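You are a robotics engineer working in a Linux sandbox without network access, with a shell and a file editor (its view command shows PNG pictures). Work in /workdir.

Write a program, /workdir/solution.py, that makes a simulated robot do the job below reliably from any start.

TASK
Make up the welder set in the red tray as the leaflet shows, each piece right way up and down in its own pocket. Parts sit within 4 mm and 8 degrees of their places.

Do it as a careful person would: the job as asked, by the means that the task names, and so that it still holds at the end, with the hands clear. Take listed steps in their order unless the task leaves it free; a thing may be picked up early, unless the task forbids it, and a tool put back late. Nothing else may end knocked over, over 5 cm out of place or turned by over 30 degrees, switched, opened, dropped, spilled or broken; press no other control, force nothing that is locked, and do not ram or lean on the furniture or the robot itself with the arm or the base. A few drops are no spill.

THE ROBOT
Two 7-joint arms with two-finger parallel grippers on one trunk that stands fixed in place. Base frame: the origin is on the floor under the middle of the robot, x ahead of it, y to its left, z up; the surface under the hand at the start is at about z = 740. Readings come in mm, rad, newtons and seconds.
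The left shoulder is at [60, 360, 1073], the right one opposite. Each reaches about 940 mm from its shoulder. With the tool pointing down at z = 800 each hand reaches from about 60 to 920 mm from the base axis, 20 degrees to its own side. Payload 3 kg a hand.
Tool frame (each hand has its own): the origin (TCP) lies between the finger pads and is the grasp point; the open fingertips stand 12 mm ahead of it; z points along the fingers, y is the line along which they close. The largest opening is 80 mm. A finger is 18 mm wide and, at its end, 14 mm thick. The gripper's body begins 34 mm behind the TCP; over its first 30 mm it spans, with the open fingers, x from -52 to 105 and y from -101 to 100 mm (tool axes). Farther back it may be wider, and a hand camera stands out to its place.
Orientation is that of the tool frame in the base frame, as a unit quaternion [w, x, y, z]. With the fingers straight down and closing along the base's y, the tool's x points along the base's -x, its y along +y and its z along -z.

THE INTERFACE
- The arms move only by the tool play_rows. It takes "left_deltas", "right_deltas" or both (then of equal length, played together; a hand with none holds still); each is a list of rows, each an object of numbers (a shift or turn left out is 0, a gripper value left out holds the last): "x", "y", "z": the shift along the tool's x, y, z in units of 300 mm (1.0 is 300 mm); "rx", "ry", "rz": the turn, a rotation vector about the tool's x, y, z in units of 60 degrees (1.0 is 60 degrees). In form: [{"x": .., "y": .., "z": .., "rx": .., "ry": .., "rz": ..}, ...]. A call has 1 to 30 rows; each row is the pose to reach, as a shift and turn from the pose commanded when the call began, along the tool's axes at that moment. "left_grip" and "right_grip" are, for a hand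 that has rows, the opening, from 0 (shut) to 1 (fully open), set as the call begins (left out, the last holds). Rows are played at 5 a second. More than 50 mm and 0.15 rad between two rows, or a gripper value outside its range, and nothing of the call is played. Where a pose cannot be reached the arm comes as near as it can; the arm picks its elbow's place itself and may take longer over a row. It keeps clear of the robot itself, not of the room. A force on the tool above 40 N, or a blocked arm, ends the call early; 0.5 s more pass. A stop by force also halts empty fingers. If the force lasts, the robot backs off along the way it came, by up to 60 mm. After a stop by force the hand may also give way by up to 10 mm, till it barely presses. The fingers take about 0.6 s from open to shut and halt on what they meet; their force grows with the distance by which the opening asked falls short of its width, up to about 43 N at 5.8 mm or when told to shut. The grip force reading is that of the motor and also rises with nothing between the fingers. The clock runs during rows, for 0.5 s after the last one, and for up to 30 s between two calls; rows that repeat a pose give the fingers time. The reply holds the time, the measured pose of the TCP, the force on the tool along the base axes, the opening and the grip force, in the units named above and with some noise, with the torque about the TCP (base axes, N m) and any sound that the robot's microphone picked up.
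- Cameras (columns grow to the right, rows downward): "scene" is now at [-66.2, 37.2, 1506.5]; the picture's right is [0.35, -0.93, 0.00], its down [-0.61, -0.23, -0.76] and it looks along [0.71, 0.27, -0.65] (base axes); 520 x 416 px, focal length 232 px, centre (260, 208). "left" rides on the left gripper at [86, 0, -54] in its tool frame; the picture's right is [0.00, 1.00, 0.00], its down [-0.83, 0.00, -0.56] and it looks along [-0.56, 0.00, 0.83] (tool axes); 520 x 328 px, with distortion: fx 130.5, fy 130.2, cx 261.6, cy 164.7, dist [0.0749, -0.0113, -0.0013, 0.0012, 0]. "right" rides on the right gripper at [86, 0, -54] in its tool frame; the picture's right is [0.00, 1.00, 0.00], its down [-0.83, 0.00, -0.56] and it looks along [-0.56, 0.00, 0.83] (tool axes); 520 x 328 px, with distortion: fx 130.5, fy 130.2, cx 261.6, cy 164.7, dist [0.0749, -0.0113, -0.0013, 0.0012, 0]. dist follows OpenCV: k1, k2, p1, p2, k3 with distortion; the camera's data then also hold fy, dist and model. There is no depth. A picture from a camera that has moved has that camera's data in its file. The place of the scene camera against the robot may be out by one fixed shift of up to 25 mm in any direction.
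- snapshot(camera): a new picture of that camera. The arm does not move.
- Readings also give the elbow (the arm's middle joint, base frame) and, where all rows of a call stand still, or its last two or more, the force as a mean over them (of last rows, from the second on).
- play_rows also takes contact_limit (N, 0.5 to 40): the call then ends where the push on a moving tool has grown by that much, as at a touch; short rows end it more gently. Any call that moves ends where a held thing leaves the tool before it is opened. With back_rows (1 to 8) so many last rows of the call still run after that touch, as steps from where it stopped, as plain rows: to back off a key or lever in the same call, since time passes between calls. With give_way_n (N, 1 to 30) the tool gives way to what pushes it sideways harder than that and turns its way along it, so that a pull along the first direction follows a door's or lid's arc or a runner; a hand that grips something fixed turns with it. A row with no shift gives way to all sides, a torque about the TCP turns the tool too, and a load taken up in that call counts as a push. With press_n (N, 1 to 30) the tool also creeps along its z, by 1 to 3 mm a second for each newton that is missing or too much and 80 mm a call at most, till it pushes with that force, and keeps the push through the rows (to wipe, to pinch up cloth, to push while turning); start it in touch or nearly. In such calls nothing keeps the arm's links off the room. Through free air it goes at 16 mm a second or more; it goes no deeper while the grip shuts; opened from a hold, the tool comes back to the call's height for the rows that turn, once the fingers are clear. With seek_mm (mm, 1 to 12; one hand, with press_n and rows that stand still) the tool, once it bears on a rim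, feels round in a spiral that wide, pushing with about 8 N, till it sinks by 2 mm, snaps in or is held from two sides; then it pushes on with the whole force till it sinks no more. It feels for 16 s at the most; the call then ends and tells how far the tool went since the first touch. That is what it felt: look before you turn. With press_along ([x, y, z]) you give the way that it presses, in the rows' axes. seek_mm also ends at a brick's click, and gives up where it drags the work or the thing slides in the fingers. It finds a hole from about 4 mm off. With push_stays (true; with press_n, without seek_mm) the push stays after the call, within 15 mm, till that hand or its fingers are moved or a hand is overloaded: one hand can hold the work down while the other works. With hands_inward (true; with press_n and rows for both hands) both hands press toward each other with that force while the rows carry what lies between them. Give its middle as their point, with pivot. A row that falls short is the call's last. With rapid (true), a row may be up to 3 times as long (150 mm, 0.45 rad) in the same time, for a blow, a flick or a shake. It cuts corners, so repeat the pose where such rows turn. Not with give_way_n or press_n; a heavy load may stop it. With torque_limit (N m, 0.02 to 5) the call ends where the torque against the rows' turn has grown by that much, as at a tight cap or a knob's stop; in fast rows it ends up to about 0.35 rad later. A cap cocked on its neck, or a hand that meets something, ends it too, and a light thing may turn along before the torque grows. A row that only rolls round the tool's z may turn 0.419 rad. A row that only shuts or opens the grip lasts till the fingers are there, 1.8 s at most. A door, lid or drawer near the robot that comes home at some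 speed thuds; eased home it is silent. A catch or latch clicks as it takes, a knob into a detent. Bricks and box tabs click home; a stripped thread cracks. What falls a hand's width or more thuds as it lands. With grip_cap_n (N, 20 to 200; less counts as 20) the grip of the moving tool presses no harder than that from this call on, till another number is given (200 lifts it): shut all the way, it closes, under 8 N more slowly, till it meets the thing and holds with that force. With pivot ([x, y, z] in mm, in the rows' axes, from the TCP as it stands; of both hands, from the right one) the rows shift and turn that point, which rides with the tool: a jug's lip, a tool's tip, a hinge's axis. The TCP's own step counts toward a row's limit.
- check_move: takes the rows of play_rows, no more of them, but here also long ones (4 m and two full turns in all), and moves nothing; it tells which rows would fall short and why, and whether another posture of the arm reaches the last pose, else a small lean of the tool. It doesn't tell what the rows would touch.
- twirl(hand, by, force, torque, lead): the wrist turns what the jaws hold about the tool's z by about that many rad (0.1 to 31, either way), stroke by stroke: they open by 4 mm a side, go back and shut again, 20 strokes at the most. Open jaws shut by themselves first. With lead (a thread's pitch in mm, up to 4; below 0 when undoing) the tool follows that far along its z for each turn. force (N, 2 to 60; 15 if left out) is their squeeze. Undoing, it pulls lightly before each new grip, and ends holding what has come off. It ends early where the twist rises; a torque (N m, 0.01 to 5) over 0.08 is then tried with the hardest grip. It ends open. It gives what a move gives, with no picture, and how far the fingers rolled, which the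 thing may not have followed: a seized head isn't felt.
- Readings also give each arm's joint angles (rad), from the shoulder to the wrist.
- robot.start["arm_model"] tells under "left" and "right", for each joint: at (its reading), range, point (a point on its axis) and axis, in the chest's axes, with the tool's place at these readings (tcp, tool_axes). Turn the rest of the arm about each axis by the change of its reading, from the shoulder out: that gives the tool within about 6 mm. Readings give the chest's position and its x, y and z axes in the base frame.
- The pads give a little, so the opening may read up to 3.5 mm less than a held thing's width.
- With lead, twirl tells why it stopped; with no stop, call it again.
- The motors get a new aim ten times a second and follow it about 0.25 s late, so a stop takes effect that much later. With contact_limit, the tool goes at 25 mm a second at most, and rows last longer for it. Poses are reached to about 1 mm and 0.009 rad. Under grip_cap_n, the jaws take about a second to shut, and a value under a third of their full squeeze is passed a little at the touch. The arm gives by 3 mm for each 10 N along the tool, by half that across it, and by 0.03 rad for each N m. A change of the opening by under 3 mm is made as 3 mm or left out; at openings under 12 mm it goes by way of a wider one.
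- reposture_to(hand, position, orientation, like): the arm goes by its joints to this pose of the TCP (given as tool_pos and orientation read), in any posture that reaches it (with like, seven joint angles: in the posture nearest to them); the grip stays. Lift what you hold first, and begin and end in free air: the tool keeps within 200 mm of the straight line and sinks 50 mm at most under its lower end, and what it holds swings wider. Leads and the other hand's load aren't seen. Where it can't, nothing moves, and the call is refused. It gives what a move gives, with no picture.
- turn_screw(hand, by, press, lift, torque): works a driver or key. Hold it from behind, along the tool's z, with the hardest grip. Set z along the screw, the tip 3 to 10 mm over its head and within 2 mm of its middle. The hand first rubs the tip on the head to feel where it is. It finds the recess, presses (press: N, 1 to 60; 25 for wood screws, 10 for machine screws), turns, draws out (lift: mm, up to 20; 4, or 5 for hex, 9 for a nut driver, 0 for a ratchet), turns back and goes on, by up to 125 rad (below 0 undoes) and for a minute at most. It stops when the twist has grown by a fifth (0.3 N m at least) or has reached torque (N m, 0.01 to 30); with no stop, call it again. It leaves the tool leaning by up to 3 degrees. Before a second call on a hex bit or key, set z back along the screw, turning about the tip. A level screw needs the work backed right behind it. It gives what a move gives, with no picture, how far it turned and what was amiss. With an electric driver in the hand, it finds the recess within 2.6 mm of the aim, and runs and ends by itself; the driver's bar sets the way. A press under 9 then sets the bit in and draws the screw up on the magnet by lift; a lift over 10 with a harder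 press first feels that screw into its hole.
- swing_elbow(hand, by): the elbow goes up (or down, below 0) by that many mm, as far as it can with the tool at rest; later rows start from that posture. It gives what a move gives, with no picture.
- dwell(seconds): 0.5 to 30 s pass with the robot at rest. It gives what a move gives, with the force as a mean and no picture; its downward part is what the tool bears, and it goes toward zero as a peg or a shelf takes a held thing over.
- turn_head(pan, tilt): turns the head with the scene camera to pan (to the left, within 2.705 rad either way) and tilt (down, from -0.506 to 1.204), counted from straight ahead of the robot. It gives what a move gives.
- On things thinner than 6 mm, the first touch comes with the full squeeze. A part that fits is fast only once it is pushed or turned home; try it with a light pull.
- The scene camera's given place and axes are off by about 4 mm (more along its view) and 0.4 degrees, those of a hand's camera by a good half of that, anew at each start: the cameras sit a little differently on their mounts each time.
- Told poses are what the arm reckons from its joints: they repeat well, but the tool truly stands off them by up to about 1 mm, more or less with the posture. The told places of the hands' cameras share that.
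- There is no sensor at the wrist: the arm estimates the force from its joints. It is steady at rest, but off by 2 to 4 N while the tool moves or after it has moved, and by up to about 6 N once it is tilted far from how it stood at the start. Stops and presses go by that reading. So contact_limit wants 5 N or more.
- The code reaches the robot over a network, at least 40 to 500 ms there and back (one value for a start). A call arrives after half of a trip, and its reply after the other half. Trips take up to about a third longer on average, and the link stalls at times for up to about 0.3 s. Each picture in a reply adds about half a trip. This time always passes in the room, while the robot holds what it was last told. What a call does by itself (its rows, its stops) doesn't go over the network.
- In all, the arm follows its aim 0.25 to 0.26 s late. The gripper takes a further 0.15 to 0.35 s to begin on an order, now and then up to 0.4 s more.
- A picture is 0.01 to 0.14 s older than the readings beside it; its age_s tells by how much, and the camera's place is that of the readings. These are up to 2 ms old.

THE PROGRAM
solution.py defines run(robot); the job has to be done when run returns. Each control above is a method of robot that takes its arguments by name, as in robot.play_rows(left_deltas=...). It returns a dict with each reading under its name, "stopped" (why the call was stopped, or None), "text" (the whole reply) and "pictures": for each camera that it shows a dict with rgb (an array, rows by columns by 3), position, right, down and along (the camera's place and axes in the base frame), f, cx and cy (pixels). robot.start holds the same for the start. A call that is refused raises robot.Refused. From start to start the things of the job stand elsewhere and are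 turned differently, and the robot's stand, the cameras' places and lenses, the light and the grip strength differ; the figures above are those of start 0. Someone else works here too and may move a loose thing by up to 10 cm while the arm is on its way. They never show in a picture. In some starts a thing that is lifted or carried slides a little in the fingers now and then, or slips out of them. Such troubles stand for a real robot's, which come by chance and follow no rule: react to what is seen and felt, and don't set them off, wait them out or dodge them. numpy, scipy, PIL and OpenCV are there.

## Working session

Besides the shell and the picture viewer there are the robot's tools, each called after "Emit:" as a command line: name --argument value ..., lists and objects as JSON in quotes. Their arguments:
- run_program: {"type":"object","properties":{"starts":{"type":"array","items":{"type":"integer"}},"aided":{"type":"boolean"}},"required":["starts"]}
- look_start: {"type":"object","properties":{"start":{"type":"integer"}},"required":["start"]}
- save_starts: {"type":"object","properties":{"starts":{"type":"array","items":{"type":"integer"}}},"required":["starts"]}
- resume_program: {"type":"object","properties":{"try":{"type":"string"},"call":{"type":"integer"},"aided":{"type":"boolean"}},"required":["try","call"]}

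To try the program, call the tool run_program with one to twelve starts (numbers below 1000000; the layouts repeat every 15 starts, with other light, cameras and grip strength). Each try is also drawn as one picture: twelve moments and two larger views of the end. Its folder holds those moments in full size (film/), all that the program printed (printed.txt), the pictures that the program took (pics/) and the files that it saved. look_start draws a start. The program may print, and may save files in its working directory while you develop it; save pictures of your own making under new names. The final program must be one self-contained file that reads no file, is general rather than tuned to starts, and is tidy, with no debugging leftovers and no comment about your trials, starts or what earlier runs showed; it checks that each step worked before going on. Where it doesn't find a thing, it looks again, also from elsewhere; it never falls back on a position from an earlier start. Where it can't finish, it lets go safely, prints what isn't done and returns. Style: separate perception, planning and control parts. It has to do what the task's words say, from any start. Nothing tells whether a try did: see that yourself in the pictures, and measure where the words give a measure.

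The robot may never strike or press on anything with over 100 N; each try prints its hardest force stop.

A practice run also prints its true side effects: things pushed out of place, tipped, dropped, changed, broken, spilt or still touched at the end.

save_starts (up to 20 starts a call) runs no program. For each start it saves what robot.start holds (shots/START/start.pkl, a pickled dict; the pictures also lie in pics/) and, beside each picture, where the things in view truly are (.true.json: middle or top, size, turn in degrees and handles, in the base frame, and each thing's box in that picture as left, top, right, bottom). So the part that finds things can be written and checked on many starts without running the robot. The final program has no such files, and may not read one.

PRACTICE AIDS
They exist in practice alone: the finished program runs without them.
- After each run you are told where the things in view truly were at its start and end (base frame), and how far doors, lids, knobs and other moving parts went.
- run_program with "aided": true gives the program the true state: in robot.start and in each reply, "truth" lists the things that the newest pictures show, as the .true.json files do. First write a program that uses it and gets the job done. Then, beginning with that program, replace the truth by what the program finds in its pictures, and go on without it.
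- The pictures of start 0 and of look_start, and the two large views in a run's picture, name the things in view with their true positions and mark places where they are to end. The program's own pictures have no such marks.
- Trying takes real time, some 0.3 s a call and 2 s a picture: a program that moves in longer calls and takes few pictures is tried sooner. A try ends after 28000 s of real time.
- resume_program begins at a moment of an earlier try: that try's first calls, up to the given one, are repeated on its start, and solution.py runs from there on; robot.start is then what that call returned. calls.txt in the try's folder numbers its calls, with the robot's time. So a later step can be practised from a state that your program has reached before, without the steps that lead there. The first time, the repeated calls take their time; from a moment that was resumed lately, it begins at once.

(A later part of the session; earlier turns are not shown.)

```bash
cd /workdir; cat src/20_view.py src/25_find.py
```

```text
# ======================================================================================
# Perception, 1: pictures, and fitting a shape's edges to them
# ======================================================================================

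COLOURS = ("paper", "table", "red", "green", "blue", "yellow", "dark")


def told_pose(picture):
    axes = np.array([picture[axis] for axis in ("right", "down", "along")], float).T
    return posed(Rotation.from_matrix(axes).as_matrix(), np.array(picture["position"]))


class Camera:
    """What is learnt about the hand camera while the program runs."""

    def __init__(self, mount):
        self.mount = mount              # its told pose in the tool's frame
        self.correction = np.eye(4)     # from its told pose to its true one
        self.slack = 6.0                # how far that may still be out
        self.table_colour = np.ones(3)


@lru_cache(maxsize=2)
def pixel_rays(rows, columns, focal, centre, distortion):
    """The direction in the camera's axes along which each pixel looks."""
    pixels = np.mgrid[:columns, :rows].T.reshape(-1, 1, 2).astype(float)
    matrix = np.array([(focal[0], 0, centre[0]), (0, focal[1], centre[1]), (0, 0, 1)])
    flat = cv2.undistortPoints(pixels, matrix, np.array(distortion)).reshape(rows, columns, 2)
    return np.dstack([flat, np.ones((rows, columns))]).astype(np.float32)


class View:
    """One picture of the hand camera, with the pose and opening of the hand."""

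    def __init__(self, picture, camera, opening):
        self.camera, self.opening = camera, opening
        self.rgb = cv2.GaussianBlur(np.asarray(picture["rgb"], np.float32), (0, 0), 0.6)
        self.focal = (picture["f"], picture.get("fy", picture["f"]))
        self.centre = (picture["cx"] - 0.5, picture["cy"] - 0.5)
        self.distortion = tuple(picture.get("dist", np.zeros(5)))
        self.told = told_pose(picture)
        self.tool = self.told @ inverse(camera.mount)

    @property
    def pose(self):
        return self.told @ self.camera.correction

    @property
    def rays(self):
        return pixel_rays(*self.rgb.shape[:2], self.focal, self.centre, self.distortion)

    @cached_property
    def clear(self):
        """The pixels that are off the picture's border and do not show the gripper."""
        mount = self.camera.mount @ self.camera.correction
        rays = self.rays @ mount[:3, :3].T
        slopes = rays[..., 1:] / np.minimum(rays[..., :1], -1e-3)
        margin = 1.5 + self.camera.slack
        hidden = np.zeros(rays.shape[:2], bool)
        for x in (9.0, 3.0, -3.0, -9.0):
            y, z = np.moveaxis(mount[1:3, 3] + slopes * (x - mount[0, 3]), -1, 0)
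            outward = abs(y) - self.opening / 2
            thickness = 14 + 12 * np.clip((-z - 4) / 17, 0, 1)
            hidden |= (z < 11 + margin) & (outward > -margin) & (outward < thickness + margin)
            hidden |= z < -32 + margin
        return np.pad(~hidden[4:-4, 4:-4], 4)

    @cached_property
    def labels(self):
        """For each pixel the number of its colour in COLOURS, or -1 where it is not clear."""
        red, green, blue = np.moveaxis((self.rgb + 2) / self.camera.table_colour, -1, 0)
        tests = {
            "red": red > 1.6 * green,
            "green": (green > 1.8 * red) & (green > 1.2 * blue),
            "blue": (blue > 2.4 * red) & (blue > 0.5),
            "yellow": (green > 1.7 * blue) & (green > 0.5),
            "dark": (green < 0.33) | ((green < 0.85) & (blue > 1.17 * red)),
            "table": (abs(np.log(blue / red) - 0.02) < 0.24) & (abs(np.log(green / red)) < 0.16),
        }
        labels = np.select(list(tests.values()), [COLOURS.index(name) for name in tests], 0)
        return np.where(self.clear, labels, -1).astype(np.int8)

    @cached_property
    def bare(self):
        """The pixels that surely show the table."""
        return ndimage.binary_erosion(self.labels == COLOURS.index("table"), np.ones((3, 3)))

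    def forget_masks(self):
        for name in ("clear", "labels", "bare"):
            self.__dict__.pop(name, None)

    def project(self, points):
        """Pixels of points; those far outside the lens's field land outside the picture."""
        local = apply(inverse(self.pose), points)
        x, y = (local[:, :2] / np.maximum(local[:, 2:], 1e-3)).T
        k1, k2, p1, p2, k3 = self.distortion
        r2 = np.minimum(x * x + y * y, 5.0)
        gain = 1 + r2 * (k1 + r2 * (k2 + r2 * k3))
        bent = np.c_[x * gain + 2 * p1 * x * y + p2 * (r2 + 2 * x * x),
                     y * gain + 2 * p2 * x * y + p1 * (r2 + 2 * y * y)]
        return np.where(r2[:, None] < 5.0, bent * self.focal + self.centre, -1e3)

    def read(self, image, points):
        """An image's values at the pixels nearest to points."""
        last = np.array(image.shape[1::-1]) - 1
        columns, rows = np.clip(self.project(points) + 0.5, 0, last).astype(int).T
        return image[rows, columns]

    def colours(self, pixels):
        """White-balanced colours at pixels; the table is about (1, 1, 1)."""
        rows, columns = pixels[..., 1], pixels[..., 0]
        planes = [ndimage.map_coordinates(self.rgb[..., k], [rows, columns], order=1,
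                                          mode="nearest") for k in range(3)]
        return np.stack(planes, -1) / self.camera.table_colour

    def sees(self, points, covers=(), backdrops=True):
        """Which points are in the picture, clear of the gripper and of the given bodies.

        Bodies behind the points count too, unless `backdrops` is false.
        """
        seen = self.read(self.clear, points)
        for body in covers:
            if seen.any() and bounds_meet(self, points, body):
                hidden = self.overlaps(points, body, 1.5)
                seen &= ~(hidden & (backdrops | (self.ranges(points) > self.ranges(body).min())))
        return seen

    def cover(self, bodies):
        """The pixels within the silhouettes of convex bodies."""
        mask = np.zeros(self.rgb.shape[:2], np.uint8)
        for body in bodies:
            if len(body) < 20:
                body = np.vstack([body + share * (body - other) for other in body
                                  for share in (-0.1, -0.3, -0.5)])
            pixels = self.project(body)
            pixels = pixels[pixels[:, 0] > -999].round().astype(np.int32)
            if len(pixels):
                cv2.fillConvexPoly(mask, cv2.convexHull(pixels), 1)
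        return mask > 0

    def ranges(self, points):
        return np.linalg.norm(points - self.pose[:3, 3], axis=1)

    def flatten(self, points):
        """Central projection onto a level plane, where silhouettes are easy to find."""
        rays = points - self.pose[:3, 3]
        drop = np.maximum(-rays[:, 2:], 5.0)
        return rays[:, :2] / drop, drop[:, 0]

    def silhouette(self, body):
        """Indices of a convex body's corners along its silhouette, anticlockwise from above."""
        return cv2.convexHull(self.flatten(body)[0].astype(np.float32), returnPoints=False)[:, 0]

    def overlaps(self, points, body, margin):
        """Which points lie within the margin of a convex body's silhouette."""
        corners = self.flatten(body)[0][self.silhouette(body)]
        sides = np.roll(corners, -1, axis=0) - corners
        normals = sides[:, ::-1] * (1, -1) / (np.linalg.norm(sides, axis=1)[:, None] + 1e-12)
        flat, drop = self.flatten(points)
        beyond = flat @ normals.T - np.sum(corners * normals, axis=1)
        return beyond.max(axis=1, initial=-np.inf) * drop < margin


@dataclass
class Edges:
    """Edge measurements along a shape's outline."""
    points: np.ndarray      # on the shape
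    slopes: np.ndarray      # pixels that the edge moves outward for each mm a point moves
    misses: np.ndarray      # pixels that the picture's edge lies further out
    found: np.ndarray       # whether the picture has an edge there at all


def outline_points(view, outline, pose):
    """Points along an outline's silhouette, and the direction it runs in at each."""
    bodies = [apply(pose, body) for body in outline.bodies]
    eye = view.pose[:3, 3]
    points, tangents = [], []
    for body in bodies:
        corners = body[view.silhouette(body)]
        sides = np.roll(corners, -1, axis=0) - corners
        marks = np.r_[0, np.cumsum(np.linalg.norm(np.cross(sides, eye - corners), axis=1)
                                   / np.sum((eye - corners) ** 2, axis=1))] * view.focal[0]
        count = int(np.clip(marks[-1] / 2.0, 10, 250))
        places = (np.arange(count) + 0.5) * marks[-1] / count
        side = np.searchsorted(marks, places) - 1
        share = (places - marks[side]) / (marks[side + 1] - marks[side])
        along = corners[side] + sides[side] * share[:, None]
        keep = np.ones(count, bool)
        for other in bodies:
            if other is not body and bounds_meet(view, body, other):
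                keep &= ~view.overlaps(along, other, 0.5)
        if outline.facing is not None:
            sight = eye - along
            keep &= sight @ (pose[:3, :3] @ outline.facing) > 0.3 * np.linalg.norm(sight, axis=1)
        points.append(along[keep])
        tangents.append(sides[side][keep])
    tangents = np.vstack(tangents)
    return np.vstack(points), tangents / np.linalg.norm(tangents, axis=1)[:, None]


def bounds_meet(view, a, b):
    a, b = view.flatten(a)[0], view.flatten(b)[0]
    return np.all(a.min(axis=0) <= b.max(axis=0)) and np.all(b.min(axis=0) <= a.max(axis=0))


def measure_edges(view, shape, pose, reach, covers=(), floor=-np.inf):
    """Looks for each outline of a shape within `reach` pixels of where the pose puts it."""
    places = np.arange(-reach - 0.5, reach + 0.51, 0.5)
    offsets = places[1:-1]
    parts = []
    for outline in shape.outlines:
        points, tangents = outline_points(view, outline, pose)
        seen = view.sees(points, covers, outline.facing is None) & (points[:, 2] > floor)
        for body in shape.others:
            seen[seen] = ~view.overlaps(points[seen], apply(pose, body), 0.0)
        points, tangents = points[seen], tangents[seen]
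        pixels = view.project(points)
        jacobian = np.stack([view.project(points + 0.01 * axis) - pixels
                             for axis in np.eye(3)], axis=2) / 0.01
        along = np.einsum("nij,nj->ni", jacobian, tangents)
        normals = along[:, ::-1] * (-1, 1) / (np.linalg.norm(along, axis=1)[:, None] + 1e-12)
        profiles = view.colours(pixels[:, None] + normals[:, None] * places[:, None])
        profiles = np.max([profiles @ mix for mix in CONTRAST[outline.colour]], axis=0)
        rise = profiles[:, 2:] - profiles[:, :-2]
        peaks = (rise[:, 1:-1] >= rise[:, :-2]) & (rise[:, 1:-1] > rise[:, 2:])
        merit = peaks * rise[:, 1:-1] * np.exp(-0.5 * (offsets[1:-1] / reach) ** 2)
        best = merit.argmax(axis=1) + 1
        before, peak, after = (rise[np.arange(len(best)), best + k] for k in (-1, 0, 1))
        fine = np.clip(0.25 * (after - before) / np.maximum(2 * peak - before - after, 1e-6),
                       -0.25, 0.25)
        parts.append((points, np.einsum("ni,nij->nj", normals, jacobian), offsets[best] + fine,
                      merit.max(axis=1) > 0.035))
    return Edges(*(np.concatenate(column) for column in zip(*parts)))


def edge_equations(edges, frame):
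    """How each edge moves when its point moves by a twist in the axes of a frame."""
    levers = edges.points - frame[:3, 3]
    return np.c_[edges.slopes @ frame[:3, :3], np.cross(levers, edges.slopes) @ frame[:3, :3]]


def solve_robustly(equations, misses, spread, offset, scale):
    """The step that best closes the misses, with outliers played down and a prior."""
    change = np.zeros(len(spread))
    prior = 1 / np.maximum(spread, 1e-7) ** 2
    for _ in range(5):
        weights = 1 / (1 + ((misses - equations @ change) / scale) ** 2)
        weighted = equations.T * weights
        change = np.linalg.solve(weighted @ equations + np.diag(prior),
                                 weighted @ misses - prior * offset)
    return change


@dataclass
class Fit:
    pose: np.ndarray
    score: float        # the share of the outline in view that has an edge right on it
    count: int          # of outline points in view


LYING_FLAT = np.array([30, 30, 0, 0, 0, 0.5])


def fit_shape(shape, views, pose, spread=LYING_FLAT, reach=6.0, frame=None, covers=(),
              floor=-np.inf):
    """Moves a shape, by twists in the axes of `frame`, until its edges meet the pictures'.

    `spread` tells how far each of the six may go; the frame is level and at the shape
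    unless given.
    """
    frame = shift(*pose[:3, 3]) if frame is None else frame
    twist, fitted = np.zeros(6), pose
    for span in np.geomspace(reach, 2.0, 3).round().tolist() + [2.0, 2.0]:
        edges = [measure_edges(view, shape, fitted, span, covers, floor) for view in views]
        moved = shift(*frame[:3, :3] @ twist[:3]) @ frame
        equations = np.vstack([edge_equations(e, moved)[e.found] for e in edges])
        misses = np.concatenate([e.misses[e.found] for e in edges])
        change = solve_robustly(equations, misses, spread, twist, span / 5)
        twist += change
        fitted = frame @ step(twist) @ inverse(frame) @ pose
    count = sum(len(e.found) for e in edges)
    score = np.sum(np.exp(-0.5 * ((misses - equations @ change) / 0.6) ** 2)) / max(count, 1)
    return Fit(fitted, score, count)


def colour_share(views, piece, pose, covers, floor=-np.inf):
    """How much of what the views should show of a piece above a floor has its colour."""
    bodies = [apply(pose, body).clip((-np.inf, -np.inf, floor))
              for body in piece.shape.outlines[0].bodies]
    labels = np.concatenate([
        view.labels[ndimage.binary_erosion(view.cover(bodies)) & view.clear & ~view.cover(covers)]
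        for view in views])
    return np.sum(labels == COLOURS.index(piece.colour)) / max(len(labels), 1)


def calibrate(camera, views, tray, covers=()):
    """Finds the camera's true place on the hand from views of the tray; gives the tray's pose."""
    spread = np.array([5, 5, 5, 0.01, 0.01, 0.01, 30, 30, 1.0, 0, 0, 0.5])
    for span in (5.0, 3.0, 2.0, 2.0):
        edges = [measure_edges(view, TRAY, tray, span, covers) for view in views]
        equations = np.vstack([
            np.c_[-edge_equations(e, view.pose), edge_equations(e, tray)][e.found]
            for e, view in zip(edges, views)])
        misses = np.concatenate([e.misses[e.found] for e in edges])
        offset = np.r_[twist_of(camera.correction), 0, 0, tray[2, 3] - TABLE_Z, 0, 0, 0]
        change = solve_robustly(equations, misses, spread, offset, span / 5)
        camera.correction = camera.correction @ step(change[:6])
        tray = tray @ step(change[6:])
    camera.slack = 1.0
    for view in views:
        view.forget_masks()
    return tray


# ======================================================================================
# Perception, 2: finding things, and mapping what else stands on the table
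# ======================================================================================

CELL = 3.0
GRID_ORIGIN = np.array([150.0, -330.0])
GRID_SHAPE = (300, 490)
GRID = GRID_ORIGIN + CELL * np.stack(np.indices(GRID_SHAPE), -1)
TALLEST = 280.0


def cells_of(points):
    """Indices into the table's grid."""
    cells = np.clip((points[:, :2] - GRID_ORIGIN) / CELL + 0.5, 0, np.array(GRID_SHAPE) - 1)
    return tuple(cells.astype(int).T)


def footprint(bodies, origin=GRID_ORIGIN, size=GRID_SHAPE):
    """The cells under convex bodies."""
    mask = np.zeros(size, np.uint8)
    for body in bodies:
        corners = ((body[:, :2] - origin) / CELL * 16)[:, ::-1].round().astype(np.int32)
        cv2.fillConvexPoly(mask, cv2.convexHull(corners), 1, shift=4)
    return mask > 0


def widen(mask, by):
    return cv2.distanceTransform(np.uint8(~mask), cv2.DIST_L2, 5) * CELL <= by


def table_colour(views):
    """The commonest colour in front of the arm."""
    points = np.array([(x, y, TABLE_Z) for x in range(300, 760, 10) for y in range(0, 900, 10)])
    return np.median(np.vstack([view.read(view.rgb, points[view.sees(points)])
                                for view in views]), axis=0)


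def evidence(views, colour, z):
    """For each cell, how well the views agree (up to 1) that there is this colour at height z.

    It is negative where they see through to the table or the tray.
    """
    points = np.c_[GRID.reshape(-1, 2), np.full(GRID[..., 0].size, z)]
    labels = np.array([view.read(view.labels, points) for view in views])
    wanted = labels == COLOURS.index(colour)
    through = labels == COLOURS.index("table")
    if colour not in ("red", "paper"):
        through |= labels == COLOURS.index("red")
    votes = (wanted.sum(0) - 1.5 * through.sum(0)) / np.maximum((labels >= 0).sum(0), 1)
    return np.clip(votes, -0.5, 1).reshape(GRID_SHAPE).astype(np.float32)


def candidates(shape, votes, table, count):
    """The poses on the table at which a shape's footprint best matches the evidence, best first."""
    bodies = shape.outlines[0].bodies
    radius = np.hypot(*np.vstack(bodies).T[:2]).max()
    half = int(radius / CELL) + 6
    peaks = []
    for yaw in np.linspace(0, shape.period, int(shape.period * radius / 9) + 1, endpoint=False):
        inside = footprint([apply(turn(z=yaw), body) for body in bodies], -half * CELL,
                           (2 * half + 1,) * 2)
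        ring = widen(inside, 13) & ~widen(inside, 3)
        match = (cv2.filter2D(votes, -1, np.float32(inside / inside.sum()))
                 - cv2.filter2D(votes.clip(0), -1, np.float32(ring / ring.sum())))
        match = cv2.GaussianBlur(match, (0, 0), 1.0)
        tops = np.argwhere((match == cv2.dilate(match, np.ones((7, 7)))) & (match > 0.1))
        peaks += [(match[i, j], shift(*GRID[i, j], table) @ turn(z=yaw)) for i, j in tops]
    poses = []
    for _, pose in sorted(peaks, key=lambda peak: -peak[0]):
        if all(distance(pose, other) > max(radius / 2, 24) or angle_between(pose, other) > 0.7
               for other in poses):
            poses.append(pose)
            if len(poses) == count:
                break
    return poses


def nearest_views(views, pose, count=4):
    point = pose[None, :3, 3]
    showing = [view for view in views if view.sees(point)[0]] or views
    return sorted(showing, key=lambda view: distance(view.pose, pose))[:count]


class World:
    """What is known about the table and the things on it."""

    def __init__(self):
        self.tray = None
        self.leaflet = None
        self.loose = {}         # the pose of each piece that is found but not in its pocket
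        self.lost = {}          # where each piece that has gone astray was last
        self.seated = []
        self.failed_grasps = []
        self.clutter = np.zeros(GRID_SHAPE, np.float32)     # heights of all else
        self.front_edge = GRID_ORIGIN[0]

    @property
    def table(self):
        return self.tray[2, 3]

    def enter(self, piece, pose):
        self.lost.pop(piece, None)
        self.loose[piece] = pose
        self.clutter[widen(footprint(piece.shape.bodies_at(pose)), 15)] = 0

    def lose(self, piece, near):
        self.loose.pop(piece, None)
        self.seated = [other for other in self.seated if other is not piece]
        self.lost[piece] = np.array(near[:3])

    def block(self, bodies, height):
        """Notes that something unknown stands under these bodies."""
        self.clutter = np.maximum(self.clutter, np.float32(height * widen(footprint(bodies), 25)))

    def tick_off(self, piece):
        self.loose.pop(piece, None)
        self.lost.pop(piece, None)
        self.seated.append(piece)

    def bodies(self, but=None):
        """Those of the leaflet and of the pieces, but for one."""
        poses = {piece: seat(piece, self.tray) for piece in self.seated} | self.loose
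        bodies = [] if self.leaflet is None else LEAFLET.bodies_at(self.leaflet)
        return bodies + [body for piece, pose in poses.items() if piece is not but
                         for body in piece.shape.bodies_at(pose)]


class Relief:
    """The heights of the table, the tray with its pockets, and the known things but one."""

    PITCH = CELL / 2
    ORIGIN = GRID_ORIGIN - PITCH / 2

    def __init__(self, world, but=None):
        self.heights = np.full(np.multiply(GRID_SHAPE, 2), world.table, np.float32)
        self.stamp(TRAY.bodies_at(world.tray)[0], np.maximum)
        for rim, depth in POCKETS:
            floor = np.vstack([rim - (0, 0, depth), rim * (1, 1, 0)])
            self.stamp(apply(world.tray, floor), lambda old, new: np.where(new > 0, new, old))
        for body in world.bodies(but):
            self.stamp(body, np.maximum)

    def stamp(self, body, merge):
        (i, j), (k, m) = self.cells(body).min(axis=0), self.cells(body).max(axis=0) + 1
        spots = self.ORIGIN + self.PITCH * np.mgrid[i:k, j:m].reshape(2, -1).T
        drops = pierce(body, np.c_[spots, np.full(len(spots), 2000.0)], -np.array([UP]))
        self.heights[i:k, j:m] = merge(self.heights[i:k, j:m], 2000 - drops.reshape(k - i, m - j))

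    def cells(self, points):
        last = np.array(self.heights.shape) - 1
        return np.clip((points[..., :2] - self.ORIGIN) / self.PITCH + 0.5, 0, last).astype(int)

    def disc(self, radius):
        half = int(radius / self.PITCH)
        return np.uint8(np.hypot(*np.mgrid[-half:half + 1, -half:half + 1]) * self.PITCH <= radius)


def find_tray(views, table, least_score):
    poses = candidates(TRAY, evidence(views, "red", table + 20), table, 4)
    fits = [fit_shape(TRAY, nearest_views(views, pose, 6), pose) for pose in poses]
    fits = [fit for fit in fits if fit.score > least_score]
    return max(fits, key=lambda fit: fit.score).pose if fits else None


def find_leaflet(views, tray):
    """The leaflet stands behind the tray and faces the robot."""
    votes = evidence(views, "paper", TABLE_Z + 12)
    votes[np.linalg.norm(GRID - tray[:2, 3], axis=-1) > 560] = -0.5
    poses = candidates(LEAFLET, votes, tray[2, 3], 6)
    poses = [pose if pose[:2, 1] @ pose[:2, 3] > 0 else pose @ turn(z=np.pi) for pose in poses]
    fits = [fit_shape(LEAFLET, nearest_views(views, pose, 6), pose, reach=8) for pose in poses]
    fits = [fit for fit in fits if fit.score > 0.25 and fit.count > 200]
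    return max(fits, key=lambda fit: fit.score).pose if fits else None


def sightings(world, views, pieces):
    """For each of some pieces of one kind, its fits wherever it might stand on the table."""
    covers = world.bodies()
    height = np.mean([piece.middle[2] for piece in pieces])
    votes = evidence(views, pieces[0].colour, world.table + height)
    surrounded = ~widen(~widen(votes < -0.4, 75), 72)
    votes[~surrounded | footprint(covers + TRAY.bodies_at(world.tray))] = -0.5
    fits = {piece: [] for piece in pieces}
    for piece in pieces:
        for pose in candidates(piece.shape, votes, world.table, 2 * len(pieces) + 3):
            fit = fit_shape(piece.shape, nearest_views(views, pose), pose, covers=covers)
            fit.score *= min(1, fit.count / 40)
            fits[piece].append(fit)
    return fits


def find_pieces(world, views):
    """Enters the pieces that stand on the table; each thing seen is one piece at most."""
    for kind in ("welder", "tape", "marker", "stand", "die"):
        group = [piece for piece in PIECES if piece.kind == kind]
        spots, best = [], {}
        for row, fits in enumerate(sightings(world, views, group).values()):
            for fit in sorted(fits, key=lambda fit: -fit.score):
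                if all(distance(fit.pose, spot) > 22 for spot in spots):
                    spots.append(fit.pose)
                column = np.argmin([distance(fit.pose, spot) for spot in spots])
                best.setdefault((row, column), fit)
        scores = np.zeros((len(group), len(spots)))
        for index, fit in best.items():
            scores[index] = max(fit.score - 0.42, 0)
        for row, column in zip(*linear_sum_assignment(-scores)):
            if scores[row, column] > 0:
                world.enter(group[row], levelled(group[row], best[row, column].pose, world.table))


def shadow(view, points, z):
    """Where the lines of sight through points meet the level z."""
    eye = view.pose[:3, 3]
    return eye[:2] + view.flatten(points)[0] * (eye[2] - z)


def map_clutter(world, views):
    """Enters the heights at which no view sees through, away from the known things.

    Such a place counts if it is joined to the table or hides bare table from two views.
    """
    def solid(cells, height):
        points = np.c_[GRID[cells], np.full(cells.sum(), world.table + height)]
        found = cells.copy()
        found[cells] = ~np.any([view.read(view.bare, points) for view in views], axis=0)
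        return found

    known = world.bodies() + TRAY.bodies_at(world.tray)
    unknown = ~widen(footprint(known), 15)
    standing = solid(unknown, 3)
    in_sight = [~widen(footprint([shadow(view, body, world.table) for body in known]) | standing, 9)
                for view in views]
    heights = np.zeros(GRID_SHAPE, np.float32)
    for height in np.r_[3:40:4, 40:TALLEST:12]:
        cells = solid(unknown if height < 70 else standing, height)
        standing &= cells
        points = np.c_[GRID[cells], np.full(cells.sum(), world.table + height)]
        witnesses = np.sum([view.sees(points) & bare[cells_of(shadow(view, points, world.table))]
                            for view, bare in zip(views, in_sight)], axis=0)
        cells[cells] = witnesses >= 2
        heights[cells | standing] = height + (4 if height < 40 else 12)
    edge = np.argmax((heights == 0).mean(axis=1) > 0.4)
    heights[:edge + 8] = 0
    world.clutter, world.front_edge = ndimage.grey_opening(heights, (2, 2)), GRID[edge, 0, 0]
```

```bash
cd /workdir; cat src/26_stray.py src/27_check.py; cat dev/hook.py dev/build.sh dev/inject.py dev/two.sh dev/t_plan.py
```

```text
# ======================================================================================
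# Perception, 3: finding a piece that has gone astray, however it lies
# ======================================================================================

class Traces:
    """What some views show of a colour that the known things do not account for."""

    def __init__(self, world, views, colour):
        self.world, self.views, self.relief = world, views, Relief(world)
        self.ground = cv2.erode(self.relief.heights, self.relief.disc(3.0))
        self.images = [self.weigh(view, colour) for view in views]

    def weigh(self, view, colour):
        """Each pixel's say on points above the tray's top, and on those that it may hide."""
        known = ndimage.binary_dilation(view.cover(self.world.bodies()))
        mine = ndimage.binary_closing(view.labels == COLOURS.index(colour), iterations=2)
        past = view.clear & ~mine & ~known
        say = (mine & ~known) - cv2.distanceTransform(np.uint8(past), cv2.DIST_L2, 3).clip(0, 5)
        return np.dstack([say, np.where(view.labels == COLOURS.index("red"), 0, say)])

    def support(self, points):
        """How well points agree, up to 1, with being on such a thing."""
        flat = points.reshape(-1, 3)
        says = np.mean([view.read(image, flat) for view, image in zip(self.views, self.images)], 0)
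        sunk = self.ground[tuple(self.relief.cells(flat).T)] - flat[:, 2] - 1.5
        low = flat[:, 2] < self.world.table + TRAY_TOP + 1
        return (np.where(low, says[:, 1], says[:, 0]) - sunk.clip(0, 10)).reshape(points.shape[:-1])

    def heaps(self, spot, size):
        """The middles of the things of about this size near a spot, likeliest first."""
        ranges = np.linalg.norm(GRID - spot[:2], axis=-1)
        near = (ranges < 260) & (GRID[..., 0] > self.world.front_edge + 10)
        levels = self.world.table + np.arange(5, 90, 6)
        mass = np.zeros(GRID_SHAPE + levels.shape, np.float32)
        for index, z in enumerate(levels):
            mass[near, index] = self.support(np.c_[GRID[near], np.full(near.sum(), z)]).clip(0) ** 2
        mass = cv2.GaussianBlur(mass, (0, 0), 0.4 * size / CELL)
        total = mass.sum(axis=-1) * np.where(self.world.clutter > 0, 0.3, 1)
        peaks = map(tuple, np.argwhere((total == ndimage.maximum_filter(total, 9)) & (total > 0.1)))
        return [np.r_[GRID[at], np.average(levels, weights=mass[at])]
                for at in sorted(peaks, key=lambda at: (ranges[at] + 150) / total[at])]


@lru_cache(maxsize=None)
def probe_points(piece):
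    """Points spread over the main bodies of a piece, and the same a little way outside."""
    bodies, dice = piece.shape.outlines[0].bodies, np.random.default_rng(0)
    sizes = np.array([ConvexHull(body).area for body in bodies])
    points, outward = [], []
    for body, count in zip(bodies, (56 * sizes / sizes.sum()).astype(int) + 1):
        a, b = dice.choice(body, count), dice.choice(body, count)
        points.append(a + (b - a) * dice.uniform(-0.5, 0.5, (count, 1)).clip(0))
        rays = dice.normal(size=(count, 3)) * np.ptp(body, axis=0)
        rays /= np.linalg.norm(rays, axis=1, keepdims=True)
        starts = body.mean(axis=0) + 200 * rays
        outward.append(starts - rays * (pierce(body, starts, -rays)[:, None] - 4))
    return np.vstack(points), np.vstack(outward)


def rough_poses(traces, piece, heap):
    """Poses about a heap in which a piece fills the traces well, best first."""
    dice = np.random.default_rng(0)
    centre = probe_points(piece)[0].mean(axis=0)
    probes = np.array(probe_points(piece)) - centre
    squares = np.mean(probes[0] ** 2, axis=0)
    levers = 1.5 * np.sqrt(squares.sum() - squares)

    def merit(turns, places):
        points = np.einsum("nij,spj->snpi", turns.as_matrix(), probes) + places[:, None]
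        inside, outside = traces.support(points)
        return np.mean(inside - outside.clip(0) ** 2, axis=1)

    turns = Rotation.from_quat(dice.normal(size=(4000, 4)) * (
        (0.15, 0.15, 1, 1) if piece.kind == "welder" else 1))
    places = heap + dice.normal(size=(4000, 3)) * (3 + np.array([0.2, 0.2, 0.03]) * piece.radius)
    best = np.argsort(-merit(turns, places))[:160]
    turns, places, rows = turns[best], places[best], np.arange(len(best))
    for stride in np.geomspace(6, 1, 16):
        steps = dice.normal(size=(8, len(rows), 6)) * stride * (np.arange(8) > 0)[:, None, None]
        steps = steps.reshape(-1, 6)
        turns = turns[np.tile(rows, 8)] * Rotation.from_rotvec(steps[:, 3:] / levers)
        places = np.tile(places, (8, 1)) + 0.6 * steps[:, :3]
        merits = merit(turns, places)
        best = merits.reshape(8, -1).argmax(axis=0) * len(rows) + rows
        turns, places, merits = turns[best], places[best], merits[best]
    poses = []
    for pose in (posed(turns.as_matrix(), places) @ shift(*-centre))[np.argsort(-merits)]:
        if len(poses) < 14 and not any(alike(piece, pose, other) for other in poses):
            poses.append(pose)
    return poses


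def alike(piece, a, b):
    """Whether a piece looks much the same in two poses."""
    _, along, up = np.diag(a[:3, :3].T @ b[:3, :3])
    cosine = up if piece.is_round else abs(along) if piece.kind == "marker" else min(up, abs(along))
    return cosine > np.cos(22 * DEG) and separation(piece, a, b) < 7


def separation(piece, a, b):
    return np.linalg.norm(apply(a, piece.middle) - apply(b, piece.middle))


def best_fit(world, views, piece, poses):
    """The best fit of a piece that any of some poses at one place leads to, with either end up."""
    def ranked_fits(poses):
        fits = [fit_shape(piece.shape, views, pose, np.array([8, 8, 8, 0.3, 0.3, 0.3]), 4.0,
                          shift(*apply(pose, piece.middle)), world.bodies()) for pose in poses]
        return sorted(fits, key=lambda fit: (0.25 - fit.score) * fit.count)

    flip = shift(*piece.middle) @ turn(y=np.pi) @ shift(*-piece.middle)
    fits = ranked_fits(poses)
    fits = ranked_fits([fit.pose @ way for fit in fits[:4] for way in (np.eye(4), flip)])
    return ranked_fits([fit.pose for fit in fits[:3]])[0]


def find_stray(world, views, piece, spot):
    """The likeliest fit of a piece near a spot, or None; what stood there all along counts less."""
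    traces = Traces(world, views, piece.colour)
    starts = [rough_poses(traces, piece, heap)
              for heap in traces.heaps(spot, min(piece.radius, 35))[:3]]
    starts += [[fit.pose] for fit in sightings(world, views, [piece])[piece] if fit.score > 0.42]
    fits = [best_fit(world, views, piece, poses) for poses in starts]
    for fit in fits:
        fit.score *= min(1, fit.count / 60)
        fit.score -= 0.2 * (world.clutter[cells_of(apply(fit.pose, [piece.middle]))][0] > 0)
        fit.score -= max(0.6 - colour_share(views, piece, fit.pose, world.bodies()), 0)
        fit.pose = levelled(piece, fit.pose, world.table)
    return max(fits, key=lambda fit: fit.score, default=None)


# ======================================================================================
# Perception, 4: close looks that check a step
# ======================================================================================

def refit(view, piece, pose, covers, reach=8.0):
    """Fits a piece that rests as before, but may have been pushed along."""
    spread = LYING_FLAT * (1, 1, 1, 1, 1, not piece.is_round)
    return fit_shape(piece.shape, [view], pose, spread, reach, covers=covers)


def identify(world, view, piece):
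    """The loose piece that fits best where this one is thought to stand, and its fit."""
    pose, covers = world.loose[piece], world.bodies(piece)
    fits = {other: refit(view, other, pose, covers) for other in world.loose
            if other.kind == piece.kind}
    return max(fits.items(), key=lambda item: item[1].score + 0.15 * (item[0] is piece))


def has_gone(view, piece, pose):
    """Whether the view shows bare table where a piece should be."""
    cores = [0.6 * body[::2] + 0.4 * body.mean(axis=0) for body in piece.shape.outlines[0].bodies]
    points = apply(pose, np.vstack(cores))
    points = points[view.sees(points) & (view.ranges(points) < 330)]
    return len(points) > 5 and view.read(view.bare, points).mean() > 0.45


def notice_changes(world, views):
    for piece, pose in list(world.loose.items()):
        if any(has_gone(view, piece, pose) for view in views):
            world.lose(piece, pose[:3, 3])


def follow_tray(world, views, covers=()):
    """Finds where the tray has slid or been moved to; tells whether the views showed it."""
    fit = fit_shape(TRAY, views, world.tray, reach=4.0, covers=world.bodies() + list(covers))
    if fit.count < 100:
        return False
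    pose = fit.pose if fit.score > 0.33 else find_tray(views, world.table, 0.33)
    if pose is not None:
        world.tray = pose
    return pose is not None


def is_seated(world, views, piece):
    """Whether the views show a piece in its pocket, and better right down than on the rim."""
    pose, covers, rim = seat(piece, world.tray), world.bodies(piece), world.table + TRAY_TOP
    if colour_share(views, piece, pose, covers, rim) < 0.3:
        return False
    spread = np.array([1, 1, 0.7, 0.012, 0.1 if piece.kind == "marker" else 0.012, 0.01])
    down, *perched = [fit_shape(piece.shape, views, way, spread, 3.0, way, covers, rim + 1)
                      for way in [pose] + [pose @ perch for perch in perches(piece)]]
    return down.score > max(0.43, 0.05 + max(fit.score for fit in perched))


def surface_points(view, piece, held):
    """The points of a held piece that the view shows, in the tool's frame."""
    bodies = [apply(held, body) for body in piece.shape.outlines[0].bodies]
    mask = view.cover([apply(view.tool, body) for body in bodies])
    eye = inverse(view.tool) @ view.pose
    rays = view.rays[ndimage.binary_erosion(mask & view.clear)] @ eye[:3, :3].T
    rays = rays[::len(rays) // 1200 + 1]
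    depths = np.min([pierce(body, eye[None, :3, 3], rays) for body in bodies], axis=0)
    return eye[:3, 3] + (rays * depths[:, None])[np.isfinite(depths)]


def texture(view, piece, point_sets):
    """The fine pattern of light and dark at each set of points, as a unit vector."""
    mix = CONTRAST[piece.colour][0]
    image = np.float32(view.rgb / view.camera.table_colour @ mix)
    relief = np.tanh((image - cv2.GaussianBlur(image, (0, 0), 2.0)) / 0.05)
    pixels = np.float32([view.project(points) for points in point_sets])
    values = cv2.remap(relief, pixels, None, cv2.INTER_LINEAR)
    values -= values.mean(axis=1, keepdims=True)
    return values / (np.linalg.norm(values, axis=1, keepdims=True) + 1e-9)


def slide_between(before, after, piece, held):
    """How a held piece has sunk and swung between the pads, in the tool's frame; None if not."""
    points = surface_points(before, piece, held)
    pattern = texture(before, piece, [apply(before.tool, points)])[0]
    sags, swings = np.array(list(product(np.arange(0, 15, 0.5), np.arange(-24, 25, 2) * DEG))).T
    slides = [shift(*-sag * after.tool[2, :3]) @ turn(y=swing) for sag, swing in zip(sags, swings)]
    matches = texture(after, piece, [apply(after.tool @ way, points) for way in slides]) @ pattern
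    best = np.argmax(matches - 0.1 * (sags > 1) - 0.13 * (swings != 0) - 0.2 * abs(swings))
    return slides[best] if sags[best] > 1 or swings[best] else None




# ---- development logging (not part of the final build)
import pickle, sys, time, traceback
np.set_printoptions(precision=1, suppress=True, linewidth=200)
LOG, TRUTH, LINES = [], {}, []
WORD = {20: 'twenty', 25: 'twenty-five', 32: 'thirty-two', 40: 'forty'}
JOB = []
def truename(p):
    if p.kind == 'die':
        n, _, k, _ = p.name.split(); return f'{WORD[int(n)]} millimetre {k} die'
    return {'tape': 'round tape measure', 'marker': 'wax marker', 'stand': 'welder stand', 'welder': 'tested pipe welder'}[p.kind]
def note(*a):
    t = JOB[0].arm.reply.get('clock', 0) if JOB else 0
    LINES.append(f'{t:7.1f} ' + ' '.join(str(x) for x in a))
_print = print
def print(*a):
    note('PRINT', *a); _print(f'{JOB[0].arm.reply["clock"]:.0f}', *a)
def stack():
    f = sys._getframe(2); n = []
    while f:
        if 'self' in f.f_locals and isinstance(f.f_locals['self'], Job) and f.f_code.co_name not in ('advance', 'put_down'): n.append(f.f_code.co_name)
        f = f.f_back
    return '/'.join(n[::-1][1:])
def packed(p):
    ok, b = cv2.imencode('.jpg', np.ascontiguousarray(np.asarray(p['rgb'])[..., ::-1]), [cv2.IMWRITE_JPEG_QUALITY, 97, cv2.IMWRITE_JPEG_SAMPLING_FACTOR, cv2.IMWRITE_JPEG_SAMPLING_FACTOR_444])
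    return {**p, 'rgb': b.tobytes()}
class Spy:
    def __init__(s, r): s.r, s.start, s.Refused = r, r.start, r.Refused
    def __getattr__(s, name):
        def call(**k):
            r = getattr(s.r, name)(**k)
            if name == 'snapshot':
                a = JOB[0].arm; ld = JOB[0].load; w = JOB[0].world
                LOG.append(dict(tag=stack(), pic=packed(r['pictures']['left']), tool=a.pose, opening=a.opening, truth=r.get('truth'), clock=a.reply['clock'], piece=CUR[0],
                                held=ld.held if ld else None, tray=w.tray, seated=[PIECES.index(p) for p in w.seated], loose={PIECES.index(p): q for p, q in w.loose.items()},
                                lost={PIECES.index(p): q for p, q in w.lost.items()}))
                for t in r.get('truth', []): TRUTH[t['name']] = t
                t = CUR[0] is not None and [t for t in r.get('truth', []) if t['name'] == truename(PIECES[CUR[0]])]
                note('  look', len(LOG) - 1, stack(), (t[0]['centre'], t[0]['yaw'], t[0]['tilt'], 'in tool', apply(inverse(a.pose), t[0]['centre'])) if t else '')
            elif 'left_tool_pos' in r:
                st = stances_of(measured_pose(r, 'left'))
                note('   ', name, len(k.get('left_deltas', [])), {a: b for a, b in k.items() if 'deltas' not in a}, st[:3], st[3:] / DEG, 'F', r['left_contact_force'], 'M', r['left_moment'], 'o', r['left_opening'], 'elb', np.array(r['left_elbow']).round(), r['stopped'] or '')
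            return r
        return call
CUR = [None]
def _wrap(name, show):
    f = globals()[name]
    def g(*a, **k):
        r = f(*a, **k); show(r, *a, **k); return r
    globals()[name] = g
def _fit(r, shape, views, pose, *a, **k):
    who = sys._getframe(2).f_code.co_name
    if who == '<listcomp>': who = sys._getframe(3).f_code.co_name
    if who in ('refit', 'follow_tray', 'is_seated'):
        d = twist_of(inverse(shift(*pose[:3, 3])) @ r.pose @ inverse(pose) @ shift(*pose[:3, 3]))
        note('      fit', who, [p.name for p in PIECES if p.shape is shape], f'{r.score:.2f}', r.count, d[:3], d[3:] / DEG)
_wrap('fit_shape', _fit)
_wrap('plan_taking', lambda r, w, p, *a: r[0] and note('PLAN', p.name, f'{r[0].cost:.1f}', r[1], stances_of(r[0].tool) / (1, 1, 1, DEG, DEG, DEG), 'open', r[0].opening))
_wrap('slide_between', lambda r, *a: r is not None and note('SLIDE', twist_of(r) / (1, 1, 1, DEG, DEG, DEG)))
def _method(name, show):
    f = getattr(Job, name)
    def g(s, *a, **k):
        show(s, *a, **k); return f(s, *a, **k)
    setattr(Job, name, g)
_method('insert', lambda s, p: note('INSERT drop', round(float(p.drop), 1), 'cost', round(float(p.cost), 1)))
_method('set_down', lambda s, p: note('SETDOWN', p.goal[:3, 3], 'tilt', round(tilt_of(p.goal) / DEG), 'drop', round(float(p.drop), 1)))
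_method('search', lambda s, p: note('SEARCH', p.name, s.world.lost[p]))
_wrap('find_pieces', lambda r, w, v, ps, **k: note('FOUND', {p.name: (w.loose[p][:3, 3], round(tilt_of(w.loose[p]) / DEG)) if p in w.loose else None for p in ps}))
_put_in, _init, _run = Job.put_in, Job.__init__, run
def put_in(s, piece):
    CUR[0] = PIECES.index(piece); note('=====', piece.name); return _put_in(s, piece)
def init(s, robot): _init(s, robot); JOB[:] = [s]
Job.put_in, Job.__init__ = put_in, init
def run(robot):
    try:
        _run(Spy(robot))
    except Exception:
        _print(traceback.format_exc()[-900:]); note(traceback.format_exc())
    finally:
        c, w = JOB[0].arm.camera, JOB[0].world
        pickle.dump(dict(log=LOG[:330], mount=c.mount, corr=c.correction, table=c.table_colour, truth=TRUTH, leaflet=w.leaflet, clutter=w.clutter, front=w.front_edge), open('log.pkl', 'wb'))
        open('trace.txt', 'w').write('\n'.join(LINES))
#!/bin/bash
# dev/build.sh [extra files]: solution.py = all of src + extras (dev/hook.py for logging)
cd /workdir; cat src/*.py "$@" > solution.py; python3 -m py_compile solution.py && wc -l solution.py


# ---- development only: lets pieces fall on purpose, to exercise the recovery
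RNG, DROPPED = [], set()
_insert = Job.insert
def insert(s, placing):
    if not RNG: RNG.append(np.random.default_rng(int(abs(s.arm.robot.start['left_tool_pos'][0] * 1000 + s.arm.robot.start['right_tool_pos'][1] * 10))))
    rng, p, arm = RNG[0], s.load.piece, s.arm
    if p not in DROPPED:
        DROPPED.add(p)
        if rng.random() < CHANCE.get(p.kind, 0.6):
            tool = placing.goal @ inverse(s.load.held)
            back = (arm.aim[:3, 3] - tool[:3, 3]) * (1, 1, 0); far = np.linalg.norm(back); back /= far
            d = min(rng.choice([rng.uniform(8, 30), rng.uniform(30, 170)]), far)
            s.carry(shift(*back * (d + 15)) @ tool)
            note('INJECT', p.name, 'short by', round(d), 'height', round(float((arm.aim @ s.load.held)[2, 3] - s.world.table)))
            wide, arm.hold = arm.hold + 14, None
            arm.play([shift(*-back * k * 8) @ arm.aim for k in (1, 2, 3)], wide)
            raise Setback('INJECTED drop')
    return _insert(s, placing)
CHANCE = {'welder': 0.5, 'stand': 0.8, 'marker': 0.8}
Job.insert = insert
#!/bin/bash
# dev/two.sh script args: runs parts 0 and 1 side by side
export OMP_NUM_THREADS=1; cd /workdir/dev; s=$1; shift
python3 $s 0 "$@" > /tmp/a.txt 2>&1 & python3 $s 1 "$@" > /tmp/b.txt 2>&1; wait; sort -n -s /tmp/a.txt /tmp/b.txt
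exec(open('/workdir/dev/lib.py').read())
for s in map(int,sys.argv[1:]):
    V,T,cam=loadsurvey(s); w=World(); w.tray,w.leaflet,w.clutter=pickle.load(open(f'/workdir/dev/world{s}.pkl','rb'))[:3]; w.front_edge=215
    for p in PIECES: w.loose[p]=shift(z=w.table-740)@truepose(T,truename(p))
    print('start',s); t00=time.time()
    for p in PIECES:
        for k in range(3):
            t0=time.time(); g,fp=plan_taking(w,p,Obstacles(w))
            r=np.linalg.norm(w.loose[p][:2,3]-SHOULDER[:2])
            if g is None: print('  NO PLAN',p.name,round(r)); break
            pose=w.loose.pop(p); ot=Obstacles(w); a=stances_of(g.tool)
            pl=fp and plan_placing(p,g.held,pocket_goals(w,p),ot,a[3])
            if not pl:
                assert not fp
                pl=next(q for q in (plan_placing(p,g.held,G,ot,a[3]) for G in table_goals(w,p,ot,pose)) if q)
            tool=pl.goal@inverse(g.held); b=stances_of(tool)
            pts=np.vstack([hand_points(round(p.width)),apply(g.held,load_points(p))])
            R=plan_route(ot,g.tool,shift(z=p.depth)@tool,pts,13,w.table+44)
            det=np.linalg.norm(R[1][:2]-R[0][:2]); sw=wrap(yaw_of(g.tool@g.held)-yaw_of(pose))/DEG
            if g.cost+pl.cost>7 or not fp or det>0 or p.kind in os.environ.get('V',''):
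                print(f'  {p.name:17s} r{r:4.0f} {"direct" if fp else "RELOC "} cost {g.cost:4.1f}+{pl.cost:4.1f}',(a[3:]/DEG).round(),f'sw {sw:.0f} open {g.opening} tip {g.tool[2,3]-12-w.table:.0f} ->',(b[3:]/DEG).round(),f'drop {pl.drop:.1f} up {R[0][2]-g.tool[2,3]:.0f} det {det:.0f} {time.time()-t0:.1f}s',flush=True)
            if fp: break
            w.loose[p]=levelled(p,pl.goal,w.table)
        w.loose.pop(p,None); w.seated.append(p)
```

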